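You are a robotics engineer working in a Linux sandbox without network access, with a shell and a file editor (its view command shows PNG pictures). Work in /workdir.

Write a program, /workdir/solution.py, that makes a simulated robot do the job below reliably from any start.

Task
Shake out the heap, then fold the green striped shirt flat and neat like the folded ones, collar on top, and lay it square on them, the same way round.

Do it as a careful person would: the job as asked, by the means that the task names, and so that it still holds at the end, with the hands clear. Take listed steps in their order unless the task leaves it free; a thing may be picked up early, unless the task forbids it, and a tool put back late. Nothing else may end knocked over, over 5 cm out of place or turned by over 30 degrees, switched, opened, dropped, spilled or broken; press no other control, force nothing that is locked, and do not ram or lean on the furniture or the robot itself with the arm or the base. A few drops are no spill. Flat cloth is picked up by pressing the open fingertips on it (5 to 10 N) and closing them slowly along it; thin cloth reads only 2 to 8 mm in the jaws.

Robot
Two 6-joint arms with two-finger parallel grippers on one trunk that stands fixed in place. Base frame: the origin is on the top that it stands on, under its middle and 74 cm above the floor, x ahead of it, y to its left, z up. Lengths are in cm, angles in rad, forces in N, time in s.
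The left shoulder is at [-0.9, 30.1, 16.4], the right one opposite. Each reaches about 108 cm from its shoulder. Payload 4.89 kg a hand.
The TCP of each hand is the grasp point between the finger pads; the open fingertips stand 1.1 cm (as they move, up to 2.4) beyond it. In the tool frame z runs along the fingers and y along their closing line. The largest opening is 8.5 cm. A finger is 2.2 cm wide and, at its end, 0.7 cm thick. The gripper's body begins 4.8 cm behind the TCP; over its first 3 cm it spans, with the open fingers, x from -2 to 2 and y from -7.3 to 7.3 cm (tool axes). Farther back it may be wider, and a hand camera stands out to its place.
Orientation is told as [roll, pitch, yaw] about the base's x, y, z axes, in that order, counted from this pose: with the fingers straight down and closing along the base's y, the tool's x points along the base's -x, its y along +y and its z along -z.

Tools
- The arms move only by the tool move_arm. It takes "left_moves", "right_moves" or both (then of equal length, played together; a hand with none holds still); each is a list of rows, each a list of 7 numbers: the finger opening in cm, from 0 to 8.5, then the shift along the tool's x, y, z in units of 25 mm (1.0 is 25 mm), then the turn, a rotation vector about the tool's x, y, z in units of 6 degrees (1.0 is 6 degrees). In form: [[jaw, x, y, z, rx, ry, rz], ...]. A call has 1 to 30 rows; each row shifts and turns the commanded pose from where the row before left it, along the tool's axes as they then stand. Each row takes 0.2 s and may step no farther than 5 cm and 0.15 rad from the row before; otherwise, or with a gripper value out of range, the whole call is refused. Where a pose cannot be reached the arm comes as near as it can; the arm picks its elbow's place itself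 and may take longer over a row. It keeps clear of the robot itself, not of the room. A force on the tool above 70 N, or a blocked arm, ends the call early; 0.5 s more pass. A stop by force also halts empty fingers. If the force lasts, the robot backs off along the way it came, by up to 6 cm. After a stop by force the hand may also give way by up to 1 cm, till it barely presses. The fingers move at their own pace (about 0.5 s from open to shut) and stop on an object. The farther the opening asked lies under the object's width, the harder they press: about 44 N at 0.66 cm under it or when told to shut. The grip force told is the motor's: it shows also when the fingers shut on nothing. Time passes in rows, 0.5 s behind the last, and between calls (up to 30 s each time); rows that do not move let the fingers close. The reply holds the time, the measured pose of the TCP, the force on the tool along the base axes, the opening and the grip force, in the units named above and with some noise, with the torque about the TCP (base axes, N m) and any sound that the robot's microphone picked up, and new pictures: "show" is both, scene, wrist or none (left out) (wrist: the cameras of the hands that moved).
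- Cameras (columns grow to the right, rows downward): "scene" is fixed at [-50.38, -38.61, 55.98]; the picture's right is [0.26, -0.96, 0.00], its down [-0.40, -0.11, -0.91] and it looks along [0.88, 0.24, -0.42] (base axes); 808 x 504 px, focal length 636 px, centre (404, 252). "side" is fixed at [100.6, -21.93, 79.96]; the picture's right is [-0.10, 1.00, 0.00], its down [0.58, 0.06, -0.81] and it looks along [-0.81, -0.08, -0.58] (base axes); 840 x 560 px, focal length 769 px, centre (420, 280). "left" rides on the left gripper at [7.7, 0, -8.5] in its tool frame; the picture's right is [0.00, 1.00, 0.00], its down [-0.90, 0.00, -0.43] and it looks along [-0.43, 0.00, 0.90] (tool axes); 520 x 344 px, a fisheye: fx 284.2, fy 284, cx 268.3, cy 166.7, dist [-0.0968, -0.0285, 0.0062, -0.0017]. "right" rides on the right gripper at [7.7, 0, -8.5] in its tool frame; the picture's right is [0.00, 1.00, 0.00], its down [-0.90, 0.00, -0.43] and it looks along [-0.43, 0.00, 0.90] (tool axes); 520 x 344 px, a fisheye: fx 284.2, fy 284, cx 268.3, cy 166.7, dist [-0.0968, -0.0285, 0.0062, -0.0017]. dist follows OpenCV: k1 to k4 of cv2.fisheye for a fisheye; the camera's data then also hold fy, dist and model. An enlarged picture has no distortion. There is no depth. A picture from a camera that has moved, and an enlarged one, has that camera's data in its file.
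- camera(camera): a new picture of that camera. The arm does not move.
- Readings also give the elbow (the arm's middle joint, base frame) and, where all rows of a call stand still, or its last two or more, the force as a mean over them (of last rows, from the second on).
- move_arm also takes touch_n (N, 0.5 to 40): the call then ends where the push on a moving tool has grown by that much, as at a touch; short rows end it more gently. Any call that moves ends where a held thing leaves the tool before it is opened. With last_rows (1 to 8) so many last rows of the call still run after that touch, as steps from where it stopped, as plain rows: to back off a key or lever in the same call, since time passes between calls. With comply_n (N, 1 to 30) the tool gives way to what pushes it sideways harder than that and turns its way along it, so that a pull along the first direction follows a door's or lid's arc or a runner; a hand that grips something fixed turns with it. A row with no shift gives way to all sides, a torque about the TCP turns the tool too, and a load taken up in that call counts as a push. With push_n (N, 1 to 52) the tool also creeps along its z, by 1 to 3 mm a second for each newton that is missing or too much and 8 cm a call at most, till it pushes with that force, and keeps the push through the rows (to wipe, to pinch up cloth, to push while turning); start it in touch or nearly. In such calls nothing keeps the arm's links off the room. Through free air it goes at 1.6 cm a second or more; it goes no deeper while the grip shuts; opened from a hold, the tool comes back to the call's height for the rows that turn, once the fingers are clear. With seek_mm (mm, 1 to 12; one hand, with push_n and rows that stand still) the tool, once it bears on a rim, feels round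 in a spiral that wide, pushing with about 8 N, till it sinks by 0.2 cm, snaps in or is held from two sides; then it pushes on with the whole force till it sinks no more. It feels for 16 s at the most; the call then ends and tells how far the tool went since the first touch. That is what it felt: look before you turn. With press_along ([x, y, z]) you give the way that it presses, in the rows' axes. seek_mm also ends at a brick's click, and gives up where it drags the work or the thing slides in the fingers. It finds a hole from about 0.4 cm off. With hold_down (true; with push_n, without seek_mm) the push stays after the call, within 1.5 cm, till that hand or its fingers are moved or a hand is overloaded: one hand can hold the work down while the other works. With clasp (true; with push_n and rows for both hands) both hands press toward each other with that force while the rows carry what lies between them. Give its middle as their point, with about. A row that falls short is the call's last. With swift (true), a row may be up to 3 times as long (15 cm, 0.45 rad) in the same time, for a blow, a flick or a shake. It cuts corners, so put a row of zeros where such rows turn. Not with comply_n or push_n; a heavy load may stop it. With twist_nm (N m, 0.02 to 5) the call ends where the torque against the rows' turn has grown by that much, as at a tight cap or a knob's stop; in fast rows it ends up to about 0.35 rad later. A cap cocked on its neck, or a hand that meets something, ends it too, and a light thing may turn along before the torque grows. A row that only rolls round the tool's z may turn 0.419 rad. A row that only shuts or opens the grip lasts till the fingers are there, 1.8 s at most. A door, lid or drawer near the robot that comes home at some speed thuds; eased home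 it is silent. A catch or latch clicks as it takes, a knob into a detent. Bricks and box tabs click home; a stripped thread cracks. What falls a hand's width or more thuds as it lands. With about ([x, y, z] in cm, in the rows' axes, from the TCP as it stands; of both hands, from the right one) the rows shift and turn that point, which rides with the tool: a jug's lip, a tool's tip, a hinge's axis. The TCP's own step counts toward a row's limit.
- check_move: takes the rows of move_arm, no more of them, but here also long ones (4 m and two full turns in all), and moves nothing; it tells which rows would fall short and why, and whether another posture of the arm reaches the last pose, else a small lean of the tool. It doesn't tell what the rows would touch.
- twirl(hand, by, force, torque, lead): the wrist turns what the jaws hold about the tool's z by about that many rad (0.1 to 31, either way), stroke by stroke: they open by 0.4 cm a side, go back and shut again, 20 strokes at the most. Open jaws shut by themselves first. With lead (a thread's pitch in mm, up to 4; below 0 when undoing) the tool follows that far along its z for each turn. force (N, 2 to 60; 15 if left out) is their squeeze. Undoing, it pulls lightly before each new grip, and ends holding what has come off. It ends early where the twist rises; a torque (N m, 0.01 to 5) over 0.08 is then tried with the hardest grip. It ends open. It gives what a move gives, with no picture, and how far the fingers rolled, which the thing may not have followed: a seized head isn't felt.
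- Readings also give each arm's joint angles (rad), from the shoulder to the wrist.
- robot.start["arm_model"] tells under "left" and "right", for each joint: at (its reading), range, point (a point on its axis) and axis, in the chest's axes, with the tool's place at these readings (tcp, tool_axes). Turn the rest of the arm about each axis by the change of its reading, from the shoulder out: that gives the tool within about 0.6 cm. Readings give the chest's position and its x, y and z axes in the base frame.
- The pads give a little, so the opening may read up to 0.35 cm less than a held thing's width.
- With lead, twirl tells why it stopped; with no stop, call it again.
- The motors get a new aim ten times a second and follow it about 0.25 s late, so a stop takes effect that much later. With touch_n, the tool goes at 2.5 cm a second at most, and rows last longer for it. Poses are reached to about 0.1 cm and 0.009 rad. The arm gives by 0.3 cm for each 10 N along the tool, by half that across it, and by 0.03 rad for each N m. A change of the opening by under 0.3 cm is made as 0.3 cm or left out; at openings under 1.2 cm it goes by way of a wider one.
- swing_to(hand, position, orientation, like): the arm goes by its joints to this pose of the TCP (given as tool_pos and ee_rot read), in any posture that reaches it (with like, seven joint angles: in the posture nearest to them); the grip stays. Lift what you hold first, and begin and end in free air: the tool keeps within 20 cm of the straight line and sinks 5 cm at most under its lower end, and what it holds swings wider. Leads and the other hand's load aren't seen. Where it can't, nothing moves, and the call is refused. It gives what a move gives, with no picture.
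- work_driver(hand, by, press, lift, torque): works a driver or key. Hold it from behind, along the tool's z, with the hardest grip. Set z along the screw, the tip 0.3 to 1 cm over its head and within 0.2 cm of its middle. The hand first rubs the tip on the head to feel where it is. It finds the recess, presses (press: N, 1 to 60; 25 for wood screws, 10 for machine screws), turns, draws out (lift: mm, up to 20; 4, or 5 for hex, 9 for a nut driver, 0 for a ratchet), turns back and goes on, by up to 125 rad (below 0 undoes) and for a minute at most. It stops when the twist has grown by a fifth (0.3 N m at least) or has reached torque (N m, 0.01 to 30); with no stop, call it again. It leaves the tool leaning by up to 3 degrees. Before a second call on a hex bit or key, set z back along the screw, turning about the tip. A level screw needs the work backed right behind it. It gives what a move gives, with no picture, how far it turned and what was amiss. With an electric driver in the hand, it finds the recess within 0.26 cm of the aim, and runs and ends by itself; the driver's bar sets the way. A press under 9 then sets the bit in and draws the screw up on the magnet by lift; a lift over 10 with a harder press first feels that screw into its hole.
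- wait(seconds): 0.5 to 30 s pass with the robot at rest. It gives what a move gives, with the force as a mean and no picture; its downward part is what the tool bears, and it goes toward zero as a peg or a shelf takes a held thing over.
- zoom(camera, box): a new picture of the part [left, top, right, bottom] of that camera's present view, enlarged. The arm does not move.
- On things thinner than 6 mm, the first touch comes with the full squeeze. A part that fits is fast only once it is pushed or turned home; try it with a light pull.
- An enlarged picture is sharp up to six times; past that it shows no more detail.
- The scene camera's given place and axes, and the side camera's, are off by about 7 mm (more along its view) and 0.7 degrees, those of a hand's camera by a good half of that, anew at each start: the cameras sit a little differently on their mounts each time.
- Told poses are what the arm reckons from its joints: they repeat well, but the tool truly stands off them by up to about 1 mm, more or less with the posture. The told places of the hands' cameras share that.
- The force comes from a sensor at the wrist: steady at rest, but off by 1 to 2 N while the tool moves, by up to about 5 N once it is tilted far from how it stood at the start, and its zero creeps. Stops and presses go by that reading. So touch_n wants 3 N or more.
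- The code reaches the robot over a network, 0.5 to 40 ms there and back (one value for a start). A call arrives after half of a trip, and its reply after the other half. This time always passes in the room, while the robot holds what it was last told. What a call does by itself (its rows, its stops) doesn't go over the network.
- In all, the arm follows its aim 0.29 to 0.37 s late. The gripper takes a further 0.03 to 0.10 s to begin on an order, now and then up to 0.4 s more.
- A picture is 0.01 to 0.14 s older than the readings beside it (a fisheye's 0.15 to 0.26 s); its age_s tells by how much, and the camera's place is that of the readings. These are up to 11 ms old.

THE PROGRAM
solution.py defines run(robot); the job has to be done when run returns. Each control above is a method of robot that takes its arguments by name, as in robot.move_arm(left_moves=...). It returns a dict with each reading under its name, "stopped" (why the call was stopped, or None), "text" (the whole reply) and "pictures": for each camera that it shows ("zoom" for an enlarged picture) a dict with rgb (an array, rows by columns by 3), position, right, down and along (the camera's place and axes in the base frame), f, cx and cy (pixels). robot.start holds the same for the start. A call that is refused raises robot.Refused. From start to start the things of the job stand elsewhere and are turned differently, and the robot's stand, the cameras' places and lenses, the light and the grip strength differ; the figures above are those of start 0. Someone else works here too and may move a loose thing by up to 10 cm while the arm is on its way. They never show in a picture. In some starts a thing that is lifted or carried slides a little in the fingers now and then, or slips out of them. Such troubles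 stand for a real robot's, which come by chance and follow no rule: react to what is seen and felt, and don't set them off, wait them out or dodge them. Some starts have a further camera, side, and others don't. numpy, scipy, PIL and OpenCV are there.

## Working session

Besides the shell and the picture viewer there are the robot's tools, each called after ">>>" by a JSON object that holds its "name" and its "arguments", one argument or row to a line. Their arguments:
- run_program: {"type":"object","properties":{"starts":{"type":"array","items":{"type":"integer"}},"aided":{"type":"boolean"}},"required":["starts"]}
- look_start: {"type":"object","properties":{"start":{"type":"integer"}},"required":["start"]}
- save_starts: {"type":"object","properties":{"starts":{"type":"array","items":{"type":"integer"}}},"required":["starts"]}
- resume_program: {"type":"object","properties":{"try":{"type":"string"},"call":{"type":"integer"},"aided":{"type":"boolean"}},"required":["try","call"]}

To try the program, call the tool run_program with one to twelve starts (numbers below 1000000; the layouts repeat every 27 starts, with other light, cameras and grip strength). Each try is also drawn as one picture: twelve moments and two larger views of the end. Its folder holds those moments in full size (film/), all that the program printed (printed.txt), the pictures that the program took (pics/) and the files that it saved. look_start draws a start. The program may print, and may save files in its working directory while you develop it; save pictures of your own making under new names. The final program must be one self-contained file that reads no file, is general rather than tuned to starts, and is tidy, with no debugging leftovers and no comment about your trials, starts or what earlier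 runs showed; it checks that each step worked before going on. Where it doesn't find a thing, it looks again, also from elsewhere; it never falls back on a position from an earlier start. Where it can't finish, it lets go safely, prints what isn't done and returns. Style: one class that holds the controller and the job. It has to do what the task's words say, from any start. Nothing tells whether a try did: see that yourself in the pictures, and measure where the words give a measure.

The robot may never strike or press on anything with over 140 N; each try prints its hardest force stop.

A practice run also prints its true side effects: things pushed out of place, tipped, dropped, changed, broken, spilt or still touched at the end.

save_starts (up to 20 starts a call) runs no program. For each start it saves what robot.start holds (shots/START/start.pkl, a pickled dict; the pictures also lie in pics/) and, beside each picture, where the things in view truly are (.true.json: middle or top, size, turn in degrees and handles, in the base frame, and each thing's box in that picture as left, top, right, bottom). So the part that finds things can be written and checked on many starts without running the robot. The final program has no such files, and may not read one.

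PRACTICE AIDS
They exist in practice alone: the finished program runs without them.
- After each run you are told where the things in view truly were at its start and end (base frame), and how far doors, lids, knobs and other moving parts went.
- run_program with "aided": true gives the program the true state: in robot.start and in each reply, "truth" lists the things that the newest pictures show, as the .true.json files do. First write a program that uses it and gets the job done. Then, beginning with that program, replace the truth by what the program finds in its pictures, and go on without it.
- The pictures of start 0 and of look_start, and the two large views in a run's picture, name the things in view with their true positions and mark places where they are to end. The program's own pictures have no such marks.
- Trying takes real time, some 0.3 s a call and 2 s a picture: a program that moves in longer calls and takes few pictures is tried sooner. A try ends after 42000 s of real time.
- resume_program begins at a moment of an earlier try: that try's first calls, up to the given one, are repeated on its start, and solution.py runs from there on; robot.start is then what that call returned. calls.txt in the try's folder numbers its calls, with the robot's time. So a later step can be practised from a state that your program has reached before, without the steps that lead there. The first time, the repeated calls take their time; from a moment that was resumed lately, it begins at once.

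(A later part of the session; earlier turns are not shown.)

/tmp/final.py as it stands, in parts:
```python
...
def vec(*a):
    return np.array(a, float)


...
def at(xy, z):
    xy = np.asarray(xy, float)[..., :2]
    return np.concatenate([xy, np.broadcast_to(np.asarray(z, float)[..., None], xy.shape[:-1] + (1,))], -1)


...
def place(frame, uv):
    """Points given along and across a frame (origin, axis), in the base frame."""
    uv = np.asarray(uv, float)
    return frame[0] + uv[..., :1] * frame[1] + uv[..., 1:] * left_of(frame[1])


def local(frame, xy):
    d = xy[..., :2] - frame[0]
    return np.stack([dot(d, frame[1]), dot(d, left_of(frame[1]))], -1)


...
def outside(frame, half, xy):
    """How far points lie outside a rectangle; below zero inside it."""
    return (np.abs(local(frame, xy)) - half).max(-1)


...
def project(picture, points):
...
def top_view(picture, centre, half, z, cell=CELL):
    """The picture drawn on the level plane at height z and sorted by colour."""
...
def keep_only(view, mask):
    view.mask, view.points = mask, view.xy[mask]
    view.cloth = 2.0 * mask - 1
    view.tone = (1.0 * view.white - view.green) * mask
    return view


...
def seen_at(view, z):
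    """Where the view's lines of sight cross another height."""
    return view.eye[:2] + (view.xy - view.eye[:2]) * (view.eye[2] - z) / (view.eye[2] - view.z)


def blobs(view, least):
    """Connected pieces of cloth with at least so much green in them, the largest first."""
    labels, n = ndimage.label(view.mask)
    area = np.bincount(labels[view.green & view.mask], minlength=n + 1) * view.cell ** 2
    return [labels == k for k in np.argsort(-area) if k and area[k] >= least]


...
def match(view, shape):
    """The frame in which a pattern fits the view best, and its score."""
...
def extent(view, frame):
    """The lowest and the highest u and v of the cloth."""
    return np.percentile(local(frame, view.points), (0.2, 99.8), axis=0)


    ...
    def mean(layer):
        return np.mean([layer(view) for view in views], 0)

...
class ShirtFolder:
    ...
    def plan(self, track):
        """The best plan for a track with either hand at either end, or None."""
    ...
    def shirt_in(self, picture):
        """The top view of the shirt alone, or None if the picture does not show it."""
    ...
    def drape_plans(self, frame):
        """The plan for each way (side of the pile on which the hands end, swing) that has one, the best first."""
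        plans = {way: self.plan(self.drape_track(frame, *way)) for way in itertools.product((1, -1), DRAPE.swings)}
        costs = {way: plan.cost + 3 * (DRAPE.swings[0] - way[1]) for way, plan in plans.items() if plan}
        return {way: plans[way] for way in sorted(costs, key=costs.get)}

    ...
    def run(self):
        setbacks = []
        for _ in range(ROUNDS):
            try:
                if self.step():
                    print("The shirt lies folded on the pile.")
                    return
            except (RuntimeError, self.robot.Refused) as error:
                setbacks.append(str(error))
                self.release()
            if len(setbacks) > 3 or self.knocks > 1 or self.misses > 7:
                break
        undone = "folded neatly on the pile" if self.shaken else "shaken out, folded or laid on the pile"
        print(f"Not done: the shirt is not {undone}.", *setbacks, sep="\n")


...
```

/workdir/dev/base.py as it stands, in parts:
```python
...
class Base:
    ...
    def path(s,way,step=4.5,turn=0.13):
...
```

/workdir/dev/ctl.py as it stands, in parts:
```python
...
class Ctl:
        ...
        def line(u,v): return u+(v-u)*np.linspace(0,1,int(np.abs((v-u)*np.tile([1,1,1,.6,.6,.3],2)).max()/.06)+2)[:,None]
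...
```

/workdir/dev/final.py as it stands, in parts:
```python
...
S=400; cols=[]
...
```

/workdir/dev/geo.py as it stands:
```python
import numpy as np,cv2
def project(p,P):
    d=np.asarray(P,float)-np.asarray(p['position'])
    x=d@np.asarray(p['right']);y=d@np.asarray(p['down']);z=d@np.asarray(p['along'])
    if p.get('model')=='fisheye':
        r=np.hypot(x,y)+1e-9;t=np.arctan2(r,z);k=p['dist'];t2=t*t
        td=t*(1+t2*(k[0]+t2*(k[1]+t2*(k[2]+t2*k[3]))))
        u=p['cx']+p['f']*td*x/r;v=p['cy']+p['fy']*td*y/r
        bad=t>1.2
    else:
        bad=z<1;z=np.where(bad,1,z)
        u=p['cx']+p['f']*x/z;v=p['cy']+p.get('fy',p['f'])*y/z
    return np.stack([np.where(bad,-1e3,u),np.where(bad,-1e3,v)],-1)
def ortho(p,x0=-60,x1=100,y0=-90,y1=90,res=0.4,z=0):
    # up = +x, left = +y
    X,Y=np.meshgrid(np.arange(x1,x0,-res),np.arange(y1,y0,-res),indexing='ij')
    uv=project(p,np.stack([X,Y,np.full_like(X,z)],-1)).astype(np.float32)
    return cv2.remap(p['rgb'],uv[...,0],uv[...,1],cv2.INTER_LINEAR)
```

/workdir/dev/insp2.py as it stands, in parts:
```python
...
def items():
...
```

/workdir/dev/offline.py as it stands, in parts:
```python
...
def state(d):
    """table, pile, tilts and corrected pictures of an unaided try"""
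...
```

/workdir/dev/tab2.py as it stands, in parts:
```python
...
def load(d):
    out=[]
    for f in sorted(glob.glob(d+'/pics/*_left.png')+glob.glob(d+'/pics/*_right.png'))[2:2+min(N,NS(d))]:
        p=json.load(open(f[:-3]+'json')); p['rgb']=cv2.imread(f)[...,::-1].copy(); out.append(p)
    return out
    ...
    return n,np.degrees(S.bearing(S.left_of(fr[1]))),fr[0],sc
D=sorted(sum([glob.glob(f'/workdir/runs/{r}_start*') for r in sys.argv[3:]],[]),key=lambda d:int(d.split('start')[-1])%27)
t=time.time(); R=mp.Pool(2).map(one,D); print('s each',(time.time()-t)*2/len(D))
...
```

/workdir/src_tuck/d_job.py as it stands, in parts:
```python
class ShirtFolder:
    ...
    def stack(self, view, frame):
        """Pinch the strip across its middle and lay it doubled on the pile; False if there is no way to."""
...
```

```bash
cd /workdir && cat dev/seq.py dev/height.py; python dev/seq.py /tmp/s249.jpg 054_start249; ls runs/054_start249/pics | wc -l
```

```text
import sys; sys.path.insert(0,'/workdir/dev')
from offline import *
# seq.py out run_start ...: every look of an unaided try as a top view, with scores
rows=[]; N=7; Z=250
for r in sys.argv[2:]:
    s,P,tilt=state('/workdir/runs/'+r); ims=[]; print(r,{k:v is not None and (1000*v).round() for k,v in tilt.items()})
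    for p,q in zip(P[NS(r):],P[NS(r)+1:]+[None]):
        if q and q['hand']==p['hand'] and np.linalg.norm(np.subtract(q['position'],p['position']))<.5 and int(q['file'][-12:].split('_')[0][-2:])-int(p['file'][-12:].split('_')[0][-2:]) in range(6): continue
        v=s.shirt_in(p); near=np.linalg.norm(np.array(p['position'][:2])-s.pile[0])<3; txt=''
        c=s.pile[0] if near or v is None else (v.points.min(0)+v.points.max(0))/2; R=17 if near else 33
        g=np.linspace(R,-R,Z); xy=c+np.stack(np.meshgrid(g,g,indexing='ij'),-1); u,w=S.project(p,S.at(xy,6.5 if near else .5)); im=cv2.remap(p['rgb'],u.astype('f'),w.astype('f'),cv2.INTER_CUBIC)[...,::-1].copy()
        if v is not None and not near: txt='F%.2f H%.2f hem%.2f'%tuple(S.match(v,k)[1] for k in (S.FLAT,S.HALVED,S.HEM))
        if near:
            w=S.top_view(p,s.pile[0],32,7.3); S.keep_only(w,np.any(S.blobs(w,50),0)&(S.outside(s.pile,S.BOARD,w.xy)<3)); f,sc=S.match(w,S.PACKAGE); txt='P%.2f cr%.1f'%(sc,S.creases(w,f))
        cv2.putText(im,r[-3:]+' '+p['file'].split('/')[-1][:5],(3,14),0,.45,(0,255,255),1); cv2.putText(im,txt,(3,Z-6),0,.5,(255,255,255),1); ims.append(im)
    while len(ims)%N: ims.append(0*ims[0])
    rows+=[np.hstack(ims[i:i+N]) for i in range(0,len(ims),N)]
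cv2.imwrite(sys.argv[1],np.vstack(rows),[1,88])
import sys,glob,json; sys.path.insert(0,'/workdir/dev')
from geo import *
# height.py RUN "n:x,y,yaw ..." out : scene crops with rulers (z = 5..11) at the four corners
S=460; cols=[]
for item in sys.argv[2].split():
    n,t=item.split(':'); *c,y=map(float,t.split(',')); r,n=n.split('/') if '/' in n else (sys.argv[1],n)
    d=f'/workdir/runs/{r}_start{n}'; c=np.array(c); y=np.radians(y+90); a=np.array([np.cos(y),np.sin(y)]); b=np.array([-a[1],a[0]])
    im=cv2.imread(sorted(glob.glob(d+'/film/*.png'))[-1]); q=json.load(open(sorted(glob.glob(d+'/pics/*_scene.json'))[0])); P=np.r_[c,6]; s=im.shape[1]/808; u,v=project(q,P)*s
    k=s*q['f']*16/np.linalg.norm(np.array(q['position'])-P); h=S/2; M=np.array([[h/k,0,h-u*h/k],[0,h/k,h*.7-v*h/k]])
    side=cv2.warpAffine(im,M,(S,int(S*.65)),flags=cv2.INTER_CUBIC)
    for uv in ((-10.5,8),(-10.5,-8)):
        for z in range(5,12):
            w=M@np.r_[project(q,np.r_[c+uv[0]*a+uv[1]*b,z])*s,1]; cv2.circle(side,tuple(w.astype(int)),2,(0,0,255) if z in(5,10) else (0,255,255),-1)
    cv2.putText(side,n,(4,16),0,.6,(0,255,255),1); cols.append(side)
while len(cols)%3: cols.append(0*cols[0])
cv2.imwrite(sys.argv[3],np.vstack([np.hstack(cols[i:i+3]) for i in range(0,len(cols),3)]),[1,88])
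054_start249 {'left': array([-15.,  -4.])}
56
```

View /tmp/f.jpg

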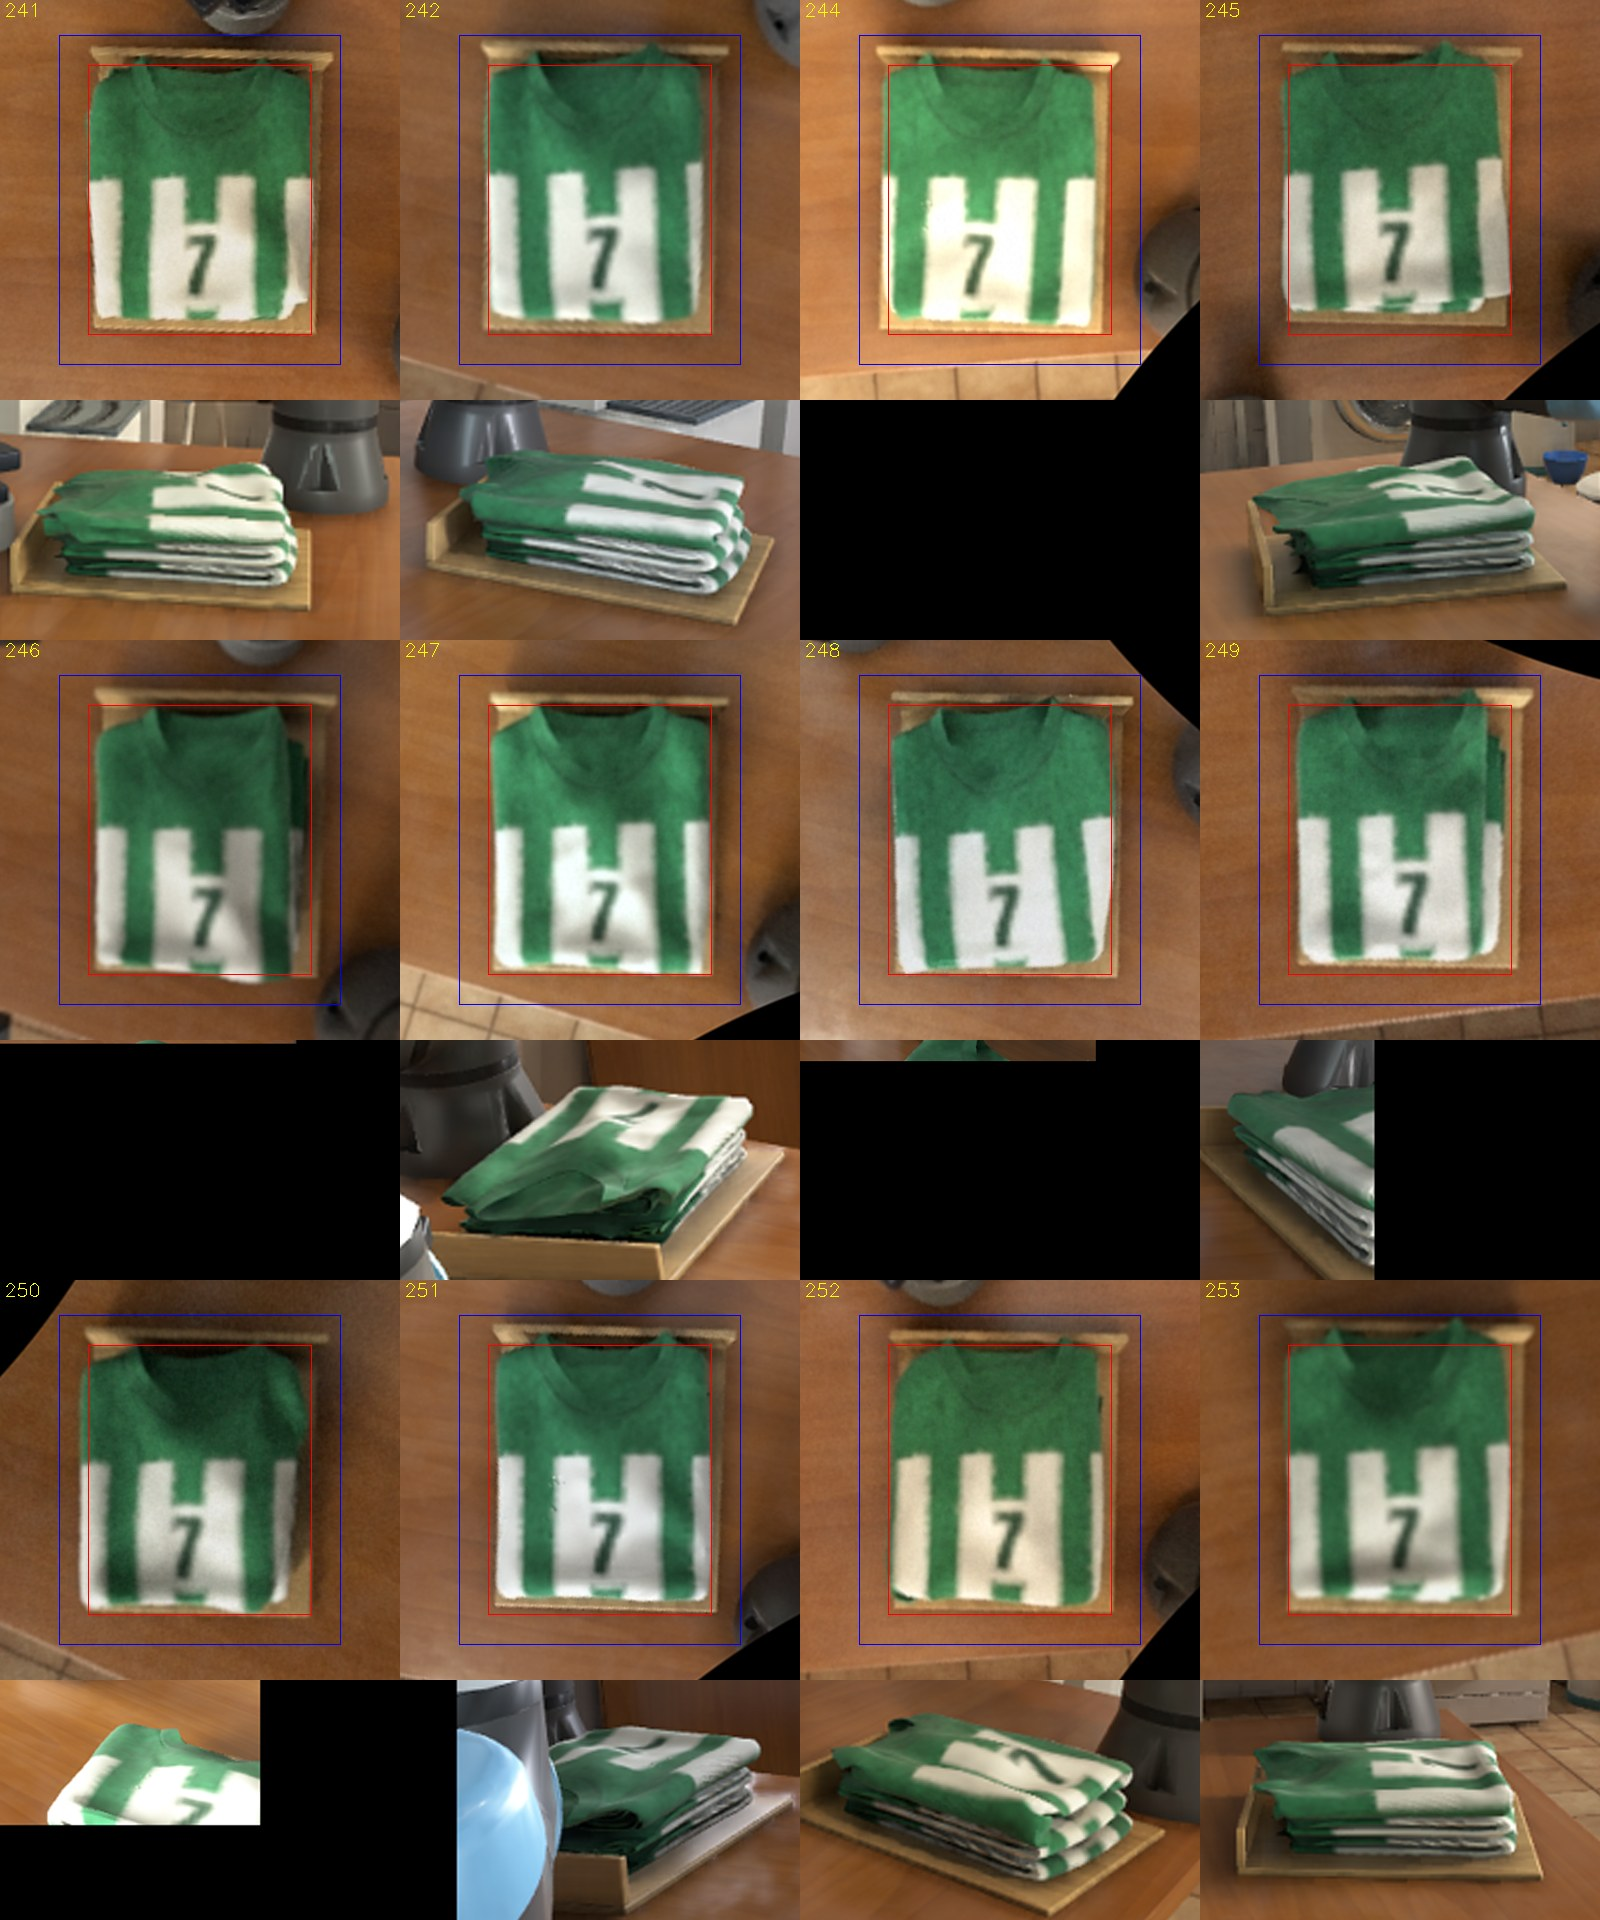

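View /tmp/s249.jpg

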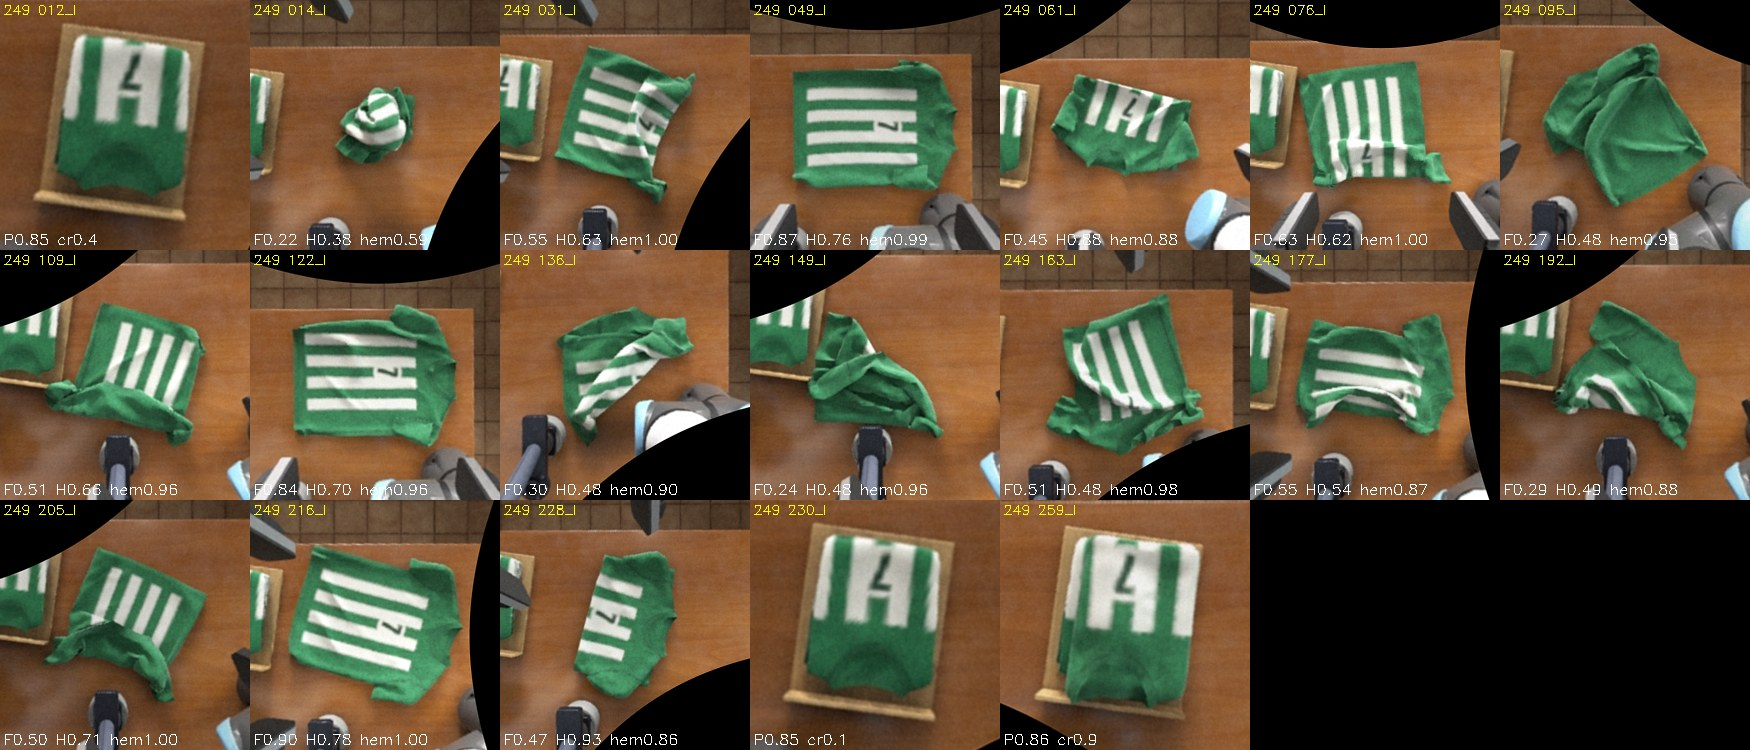

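```bash
cd /workdir && ls dev; ls runs/054_start246 runs/054_start246/pics | head -60; ls shots | head -50; python - <<'E'
import json,glob
for f in sorted(glob.glob('shots/*/pics/000_scene.true.json'))[:4]:
    for t in json.load(open(f)):
        print(f.split('/')[1], {k:v for k,v in t.items() if k not in('box','own_corners')})
E
```

```text
__pycache__
base.py
batch3.py
build.sh
calib.py
calib2.py
colours.py
costs.sh
ctl.py
ctl_old.py
cyc.py
ed.py
ends.py
exp_base.py
exp_tail.py
fin.py
final.py
flare.py
gap_tail.py
gapfit.py
geo.py
halves.py
halves2.py
hangs.py
head200.py
height.py
hems.py
hfold.py
insp.py
insp2.py
kin.py
lay.py
layouts.json
layouts_old.json
log.py
log_tail.py
m1.jpg
m2.jpg
margin.py
mock.py
mockall.sh
mont.py
motion.py
moves.py
offline.py
offs.py
one.py
patreach.py
patres.sh
regress.py
replan.py
scores.py
seq.py
show.py
sim.py
solution_048.py
stages.py
sweep.py
tab2.py
tab3.py
tables.py
tabref.json
tabtest.py
tex.py
unf.py
unf_tail.py
v0.py
v10.py
v11.py
v4.py
v5.py
v6.py
v7.py
v8.py
v9.py
votes.py
why.py
why2.py
xs.py
runs/054_start246:
calls.txt
film
film.png
pics
printed.txt
solution.py

runs/054_start246/pics:
000_left.json
000_left.png
000_right.json
000_right.png
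000_scene.json
000_scene.png
000_side.json
000_side.png
002_left.json
002_left.png
003_right.json
003_right.png
005_left.json
005_left.png
006_right.json
006_right.png
009_left.json
009_left.png
012_left.json
012_left.png
015_right.json
015_right.png
018_right.json
018_right.png
034_right.json
034_right.png
048_right.json
048_right.png
062_right.json
062_right.png
064_left.json
064_left.png
095_left.json
095_left.png
0
1
10
11
12
13
14
15
16
17
18
19
2
20
21
22
23
24
25
26
27
28
29
3
4
5
6
7
8
9Traceback (most recent call last):
  File "<stdin>", line 4, in <module>
AttributeError: 'str' object has no attribute 'items'
```

```bash
cd /workdir && cat dev/offline.py dev/geo.py; cat runs/054_start246/calls.txt | cut -c1-220 | tail -36
```

```text
import sys,glob,json,pickle; sys.path.insert(0,'/workdir')
import numpy as np, cv2
import importlib.util
spec=importlib.util.spec_from_file_location('S','/tmp/final.py'); S=importlib.util.module_from_spec(spec); spec.loader.exec_module(S)
def pics(d):
    out=[]
    for f in sorted(glob.glob(d+'/pics/*_left.png')+glob.glob(d+'/pics/*_right.png'))[2:]:
        p=json.load(open(f[:-3]+'json')); p['rgb']=cv2.imread(f)[...,::-1].copy(); p['hand']=f.split('_')[-1][:-4]; p['file']=f; out.append(p)
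    return out
def NS(d): return 4 if int(d.split('/')[-1][:3])>=47 else 2
def state(d):
    """table, pile, tilts and corrected pictures of an unaided try"""
    P=pics(d); views=[S.top_view(p,S.MIDDLE,90,0,.5) for p in P[:NS(d)]]
    s=object.__new__(S.ShirtFolder); s.table=S.find_table(views)
    s.pile=max((S.match(S.top_view(p,S.vec(25,0),55,S.PILE_TOP,.5),S.PACKAGE) for p in P[:NS(d)]),key=lambda f:f[1])[0]
    tilt={}; out=[]
    for a,b in zip(P[NS(d):],P[NS(d)+1:]):
        if a['hand']==b['hand'] and a['hand'] not in tilt and np.linalg.norm(np.subtract(a['position'],b['position']))<1:
            tilt[a['hand']]=S.mount_error([a,b],S.at(np.array(a['position'][:2])+S.grid(-30,30,-30,30,.4),0).reshape(-1,3))
    P=[S.tilted(p,tilt[p['hand']]) if tilt.get(p['hand']) is not None else p for p in P]
    return s,P,tilt
if __name__=='__main__':
    s,P,tilt=state(sys.argv[1]); print(tilt,[p['file'][-12:] for p in P])
    v=s.shirt_in(P[-3]); h,sc=S.match(v,S.HALVED); frame=S.place(h,(S.extent(v,h)[:,0].mean(),0)),h[1]
    view=S.top_view(P[-2],s.pile[0],36,S.PILE_TOP); S.keep_only(view,view.mask&(S.outside(frame,S.vec(12,20),S.seen_at(view,1.0))>0)); pile,ps=S.match(view,S.PACKAGE)
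    r=lambda a:np.round(a,3).tolist()
    print(sc,ps); print('STATE=',dict(table=[r(s.table[0]),r(s.table[1])],pile=[r(pile[0]),r(pile[1])],frame=[r(frame[0]),r(frame[1])]))
import numpy as np,cv2
def project(p,P):
    d=np.asarray(P,float)-np.asarray(p['position'])
    x=d@np.asarray(p['right']);y=d@np.asarray(p['down']);z=d@np.asarray(p['along'])
    if p.get('model')=='fisheye':
        r=np.hypot(x,y)+1e-9;t=np.arctan2(r,z);k=p['dist'];t2=t*t
        td=t*(1+t2*(k[0]+t2*(k[1]+t2*(k[2]+t2*k[3]))))
        u=p['cx']+p['f']*td*x/r;v=p['cy']+p['fy']*td*y/r
        bad=t>1.2
    else:
        bad=z<1;z=np.where(bad,1,z)
        u=p['cx']+p['f']*x/z;v=p['cy']+p.get('fy',p['f'])*y/z
    return np.stack([np.where(bad,-1e3,u),np.where(bad,-1e3,v)],-1)
def ortho(p,x0=-60,x1=100,y0=-90,y1=90,res=0.4,z=0):
    # up = +x, left = +y
    X,Y=np.meshgrid(np.arange(x1,x0,-res),np.arange(y1,y0,-res),indexing='ij')
    uv=project(p,np.stack([X,Y,np.full_like(X,z)],-1)).astype(np.float32)
    return cv2.remap(p['rgb'],uv[...,0],uv[...,1],cv2.INTER_LINEAR)
35 104.1 s move_arm
36 105.4 s move_arm
37 109.9 s move_arm
38 111.5 s move_arm
39 113.1 s move_arm
40 117.2 s move_arm
41 120.8 s move_arm
42 122.7 s move_arm
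43 125.6 s move_arm
44 125.7 s camera
45 128.6 s move_arm
46 128.6 s camera
47 135.3 s move_arm
48 139.9 s move_arm
49 141.3 s move_arm
50 142.8 s move_arm
51 144.8 s move_arm
52 150.7 s move_arm
53 157.4 s move_arm
54 164.1 s move_arm
55 166.3 s move_arm
56 168.3 s move_arm
57 173.2 s move_arm
58 177.8 s move_arm
59 179.1 s move_arm
60 180.8 s move_arm
61 185.5 s move_arm
62 186.7 s move_arm
63 188.8 s move_arm
64 193.3 s move_arm
65 194.6 s move_arm
66 198.3 s move_arm
67 202.7 s move_arm
68 203.9 s move_arm
69 206.1 s move_arm
70 206.1 s camera
```

```bash
cd /workdir && for n in 0 3 6 9; do python - <<E
import json,glob
for f in sorted(glob.glob('shots/$n/pics/000_*.true.json')):
    d=json.load(open(f))
    things=d if isinstance(d,list) else next(v for v in d.values() if isinstance(v,list))
    for t in things:
        print($n,f.split('_')[-1][:5], {k:v for k,v in t.items() if k not in('box','box_px','own_corners')})
    break
E
done; cat dev/insp2.py | head -40
```

```text
0 left. {'name': 'green striped shirt', 'centre': [12.6, -16.9, 3.2], 'corners': [[7.3, -7.4, 0.2], [12.2, -29.1, 0.3], [17.5, -27.1, 0.4], [15.9, -4.6, 0.9]], 'top_z': 11.1, 'lies_open': 0.2, 'neck': [7.3, -10.0, 0.5]}
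0 left. {'name': 'folded striped shirt', 'centre': [40.4, 11.9, 3.9], 'size': [18.9, 22.9, 2.1], 'yaw': 54.0, 'tilt': 0, 'foot_top_z': [2.9, 5.0]}
0 left. {'name': 'folded striped shirt', 'centre': [41.2, 12.1, 1.8], 'size': [18.9, 22.9, 2.1], 'yaw': 51.0, 'tilt': 0, 'foot_top_z': [0.8, 2.9]}
0 left. {'name': 'shirt board', 'centre': [40.6, 12.4, 2.3], 'size': [22.0, 26.6, 4.5], 'yaw': 53.0, 'tilt': 0, 'foot_top_z': [0.0, 4.5]}
3 left. {'name': 'green striped shirt', 'centre': [45.0, -17.4, 3.2], 'corners': [[34.9, -21.4, 0.2], [57.1, -19.3, 0.3], [55.7, -13.8, 0.4], [33.2, -12.5, 0.9]], 'top_z': 11.1, 'lies_open': 0.21, 'neck': [37.5, -21.8, 0.5]}
6 left. {'name': 'green striped shirt', 'centre': [29.8, -13.0, 3.2], 'corners': [[19.6, -9.0, 0.2], [37.3, -22.7, 0.4], [40.0, -17.7, 0.4], [24.5, -1.4, 0.9]], 'top_z': 11.1, 'lies_open': 0.21, 'neck': [21.3, -11.1, 0.5]}
6 left. {'name': 'folded striped shirt', 'centre': [32.2, 24.4, 3.9], 'size': [18.9, 22.9, 2.1], 'yaw': 83.0, 'tilt': 0, 'foot_top_z': [2.9, 5.0]}
6 left. {'name': 'folded striped shirt', 'centre': [32.8, 24.9, 1.8], 'size': [18.9, 22.9, 2.1], 'yaw': 81.0, 'tilt': 0, 'foot_top_z': [0.8, 2.9]}
6 left. {'name': 'shirt board', 'centre': [32.1, 24.9, 2.3], 'size': [22.0, 26.6, 4.5], 'yaw': 82.0, 'tilt': 0, 'foot_top_z': [0.0, 4.5]}
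9 left. {'name': 'green striped shirt', 'centre': [40.5, -16.2, 3.2], 'corners': [[29.6, -15.8, 0.2], [50.8, -22.9, 0.3], [51.8, -17.3, 0.4], [31.7, -6.9, 0.9]], 'top_z': 11.1, 'lies_open': 0.21, 'neck': [31.9, -17.2, 0.5]}
import sys; sys.path.insert(0,'/workdir/dev')
from offline import *
import os
def items():
    out=[]
    for f in sorted(glob.glob('runs/01[89]_start*/[0-9][0-9]_drape.pkl')+glob.glob('runs/02[0-9]_start*/[0-9][0-9]_drape.pkl')+glob.glob('runs/0[3-9][0-9]_start*/[0-9][0-9]_drape.pkl')):
        p=pickle.load(open(f,'rb'))
        if 'fish' in p and p.get('z',5): out.append((f[5:].replace('_start','/').replace('_drape.pkl',''),p['fish'],p['pile'],p['table']))
    for d in sorted(glob.glob('runs/026_start*')):
        s,P,t=state(d); pile=S.match(S.top_view(P[-2],s.pile[0],30,S.PILE_TOP),S.PACKAGE)[0]
        out.append((d[5:].replace('_start','/'),P[-1],pile,s.table))
    return out
if __name__=='__main__': pickle.dump(items(),open('/tmp/items.pkl','wb'))
```

```bash
cd /workdir && cat > dev/widths.py <<'E'
import sys,os; sys.path.insert(0,'/workdir/dev')
from offline import *
from multiprocessing import Pool
# widths.py RUN... : last look in the shirt's own frame, with the drape's way
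def one(d):
    try:
        s,P,tilt=state(d)
        if 'lies folded' not in open(d+'/printed.txt').read(): return None
        view=S.top_view(P[-2],s.pile[0],30,S.PILE_TOP); 
        v=s.shirt_in(P[-3]); h,sc=S.match(v,S.HALVED); frame=S.place(h,(S.extent(v,h)[:,0].mean(),0)),h[1]
        view=S.top_view(P[-2],s.pile[0],36,S.PILE_TOP); S.keep_only(view,view.mask&(S.outside(frame,S.vec(12,20),S.seen_at(view,1.0))>0)); s.pile,ps=S.match(view,S.PACKAGE)
        s.state={f'{k}_joint angles':[0,0,0,1.3,1.3,1.57,0] for k in S.HANDS}
        plans=s.drape_plans(frame); way=next(iter(plans)); plan=plans[way]
        w=S.top_view(P[-1],s.pile[0],32,7.3); S.keep_only(w,np.any(S.blobs(w,50),0)&(S.outside(s.pile,S.BOARD,w.xy)<3)); f,psc=S.match(w,S.PACKAGE)
        return dict(name=d.split('/')[-1],pile=s.pile,f=f,way=way,last=P[-1],half=P[-3],frame=frame,hs=sc,ps=psc,ext=S.extent(v,h),R={k:x.R for k,x in plan.ways.items()})
    except Exception as e:
        print(d,repr(e)); return None
if __name__=='__main__':
    ds=[d for r in sys.argv[1:] for d in sorted(glob.glob(f'/workdir/runs/{r}_start*'))]
    out=[x for x in Pool(4).map(one,ds) if x]
    old=pickle.load(open('/tmp/widths.pkl','rb')) if os.path.exists('/tmp/widths.pkl') else {}
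    old.update({x['name']:x for x in out}); pickle.dump(old,open('/tmp/widths.pkl','wb'))
    for x in out: print(x['name'],x['way'],round(x['hs'],2),round(x['ps'],2),x['ext'].round(1).tolist(),S.local(x['pile'],x['f'][0]).round(1))
E
nproc; time OMP_NUM_THREADS=1 python dev/widths.py 038 041 048 054
```

```text
2
038_start206 (1, 17) 0.91 0.91 [[20.8, -17.4], [43.6, 18.8]] [0.  0.1]
038_start207 (1, 17) 0.93 0.91 [[21.3, -20.0], [43.2, 21.8]] [-0.9 -0.5]
038_start208 (1, 17) 0.92 0.91 [[21.0, -20.1], [43.6, 21.4]] [ 0.6 -0. ]
038_start209 (1, 17) 0.91 0.92 [[21.0, -19.6], [42.9, 20.3]] [ 0.5 -0.3]
038_start210 (1, 17) 0.95 0.92 [[21.1, -19.8], [43.5, 20.7]] [0.6 0. ]
038_start211 (1, 17) 0.92 0.92 [[21.1, -19.2], [43.4, 21.5]] [0.2 0. ]
038_start212 (1, 17) 0.93 0.93 [[21.1, -19.4], [43.3, 20.8]] [1.1 0.1]
038_start213 (-1, 17) 0.92 0.93 [[20.9, -18.5], [43.1, 19.6]] [ 0.7 -0.2]
038_start214 (1, 17) 0.85 0.92 [[20.9, -19.6], [43.3, 19.8]] [0.1 0.1]
038_start215 (1, 17) 0.93 0.94 [[21.2, -19.0], [43.4, 20.1]] [ 1.  -0.2]
038_start216 (-1, 17) 0.87 0.91 [[21.0, -19.6], [43.4, 18.8]] [ 0.1 -0. ]
038_start217 (1, 17) 0.69 0.91 [[21.0, -22.0], [43.3, 15.2]] [ 1.1 -0.1]
041_start218 (1, 17) 0.91 0.9 [[21.2, -19.8], [43.2, 19.5]] [0.9 0.3]
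041_start219 (1, 17) 0.93 0.95 [[21.1, -18.7], [43.5, 21.6]] [0.4 0.1]
041_start220 (1, 17) 0.92 0.91 [[20.6, -20.3], [43.6, 21.2]] [ 0.7 -0.1]
041_start221 (-1, 17) 0.93 0.89 [[20.8, -19.2], [43.1, 19.3]] [ 0.6 -0.3]
041_start222 (1, 17) 0.93 0.95 [[21.3, -21.0], [44.0, 21.7]] [0.3 0.2]
041_start224 (1, 17) 0.93 0.93 [[20.4, -22.2], [43.3, 22.6]] [ 1.  -0.4]
041_start225 (1, 17) 0.94 0.92 [[20.7, -18.6], [43.1, 22.4]] [ 1.7 -0.1]
041_start226 (1, 17) 0.92 0.9 [[21.4, -19.2], [43.3, 21.0]] [ 0.5 -0. ]
041_start227 (1, 17) 0.93 0.92 [[20.7, -17.9], [43.1, 21.1]] [ 1.4 -0.1]
041_start243 (1, 17) 0.94 0.94 [[20.8, -21.5], [43.4, 19.1]] [1.  0.3]
048_start229 (1, 17) 0.91 0.92 [[21.5, -19.7], [43.2, 20.3]] [ 0.5 -0.4]
048_start230 (1, 17) 0.91 0.91 [[21.4, -18.4], [43.6, 19.7]] [ 0.7 -0.4]
048_start231 (1, 17) 0.91 0.91 [[21.1, -19.2], [43.1, 19.8]] [ 1.  -0.4]
048_start232 (1, 17) 0.93 0.91 [[20.9, -19.4], [43.3, 19.1]] [ 0.2 -0.3]
048_start233 (1, 17) 0.94 0.94 [[21.3, -20.2], [43.8, 21.5]] [ 0.9 -0.3]
048_start234 (1, 17) 0.92 0.92 [[21.3, -18.6], [43.8, 18.5]] [ 0.2 -0.2]
048_start235 (1, 17) 0.92 0.93 [[21.4, -19.5], [43.6, 20.4]] [ 0.8 -0.2]
048_start236 (1, 17) 0.9 0.86 [[21.4, -18.3], [43.2, 20.7]] [-0.1 -0. ]
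048_start237 (-1, 17) 0.91 0.9 [[20.9, -17.2], [43.6, 20.1]] [ 1.  -0.1]
048_start238 (1, 17) 0.93 0.93 [[21.1, -19.1], [43.5, 21.7]] [0.8 0.2]
048_start239 (1, 17) 0.94 0.91 [[21.1, -20.2], [43.6, 20.7]] [ 1.4 -0.4]
048_start240 (1, 17) 0.93 0.94 [[20.7, -17.7], [43.3, 20.8]] [ 1.5 -0.4]
054_start241 (1, 17) 0.92 0.93 [[21.4, -21.8], [43.2, 18.1]] [ 1.  -0.2]
054_start242 (1, 17) 0.94 0.95 [[20.9, -20.8], [43.5, 20.7]] [ 1.2 -0.4]
054_start244 (-1, 17) 0.93 0.93 [[20.9, -18.8], [43.5, 21.3]] [1.1 0.3]
054_start245 (1, 17) 0.91 0.93 [[21.1, -19.8], [43.2, 21.1]] [1.2 0. ]
054_start246 (1, 17) 0.91 0.91 [[20.9, -17.8], [43.5, 19.1]] [ 0.  -0.3]
054_start247 (1, 17) 0.92 0.93 [[21.0, -20.9], [43.5, 20.8]] [ 0.7 -0.2]
054_start248 (1, 17) 0.92 0.94 [[21.4, -19.7], [43.3, 20.0]] [0.5 0.3]
054_start249 (1, 17) 0.93 0.85 [[21.3, -19.3], [43.4, 19.8]] [ 1.  -0.5]
054_start250 (1, 17) 0.91 0.93 [[20.7, -20.0], [43.2, 21.4]] [1.1 0.2]
054_start251 (1, 17) 0.95 0.95 [[21.1, -21.1], [43.4, 21.0]] [ 0.9 -0.2]
054_start252 (1, 17) 0.92 0.88 [[20.5, -18.9], [43.4, 21.2]] [ 1.2 -0.9]
054_start253 (1, 17) 0.93 0.94 [[21.1, -20.8], [43.3, 22.3]] [1.1 0.1]
real	2m22.300s
user	4m33.718s
sys	0m4.883s
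```

```bash
cd /workdir && cat > dev/widths2.py <<'E'
import sys,os; sys.path.insert(0,'/workdir/dev')
from offline import *
# widths2.py out RUN...: final shirt in its own frame, pinch side on the left, ticks at 7..10; the halved shirt's sides next to it
W=pickle.load(open('/tmp/widths.pkl','rb')); ims=[]; K=9
def warp(p,frame,us,vs,z):
    xy=S.place(frame,np.stack(np.meshgrid(us,vs,indexing='ij'),-1)); u,w=S.project(p,S.at(xy,z))
    return cv2.remap(p['rgb'],u.astype('f'),w.astype('f'),cv2.INTER_CUBIC)[...,::-1].copy()
for n,x in W.items():
    if n[:3] not in sys.argv[2:] and n[-3:] not in sys.argv[2:]: continue
    s=x['way'][0]; a=warp(x['last'],x['f'],np.arange(13,-13,-1/K),s*np.arange(12.5,-12.5,-1/K),7.3)
    a=np.clip(a*(230/np.percentile(a[...,1],97)),0,255).astype('u1')
    for v in (7,8,9,10):
        for sg in(1,-1):
            c=int((12.5+sg*v)*K)
            for r in (45,125,195): cv2.line(a,(c,r),(c,r+6),(0,0,255) if v!=9 else (255,0,0),1)
    cv2.putText(a,n[-3:],(3,12),0,.45,(0,255,255),1); ims.append(a)
N=8
while len(ims)%N: ims.append(0*ims[0])
cv2.imwrite(sys.argv[1],np.vstack([np.hstack(ims[i:i+N]) for i in range(0,len(ims),N)]),[1,90])
E
python dev/widths2.py /tmp/w.jpg 038 041 048 054
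```

```text
(no output)
```

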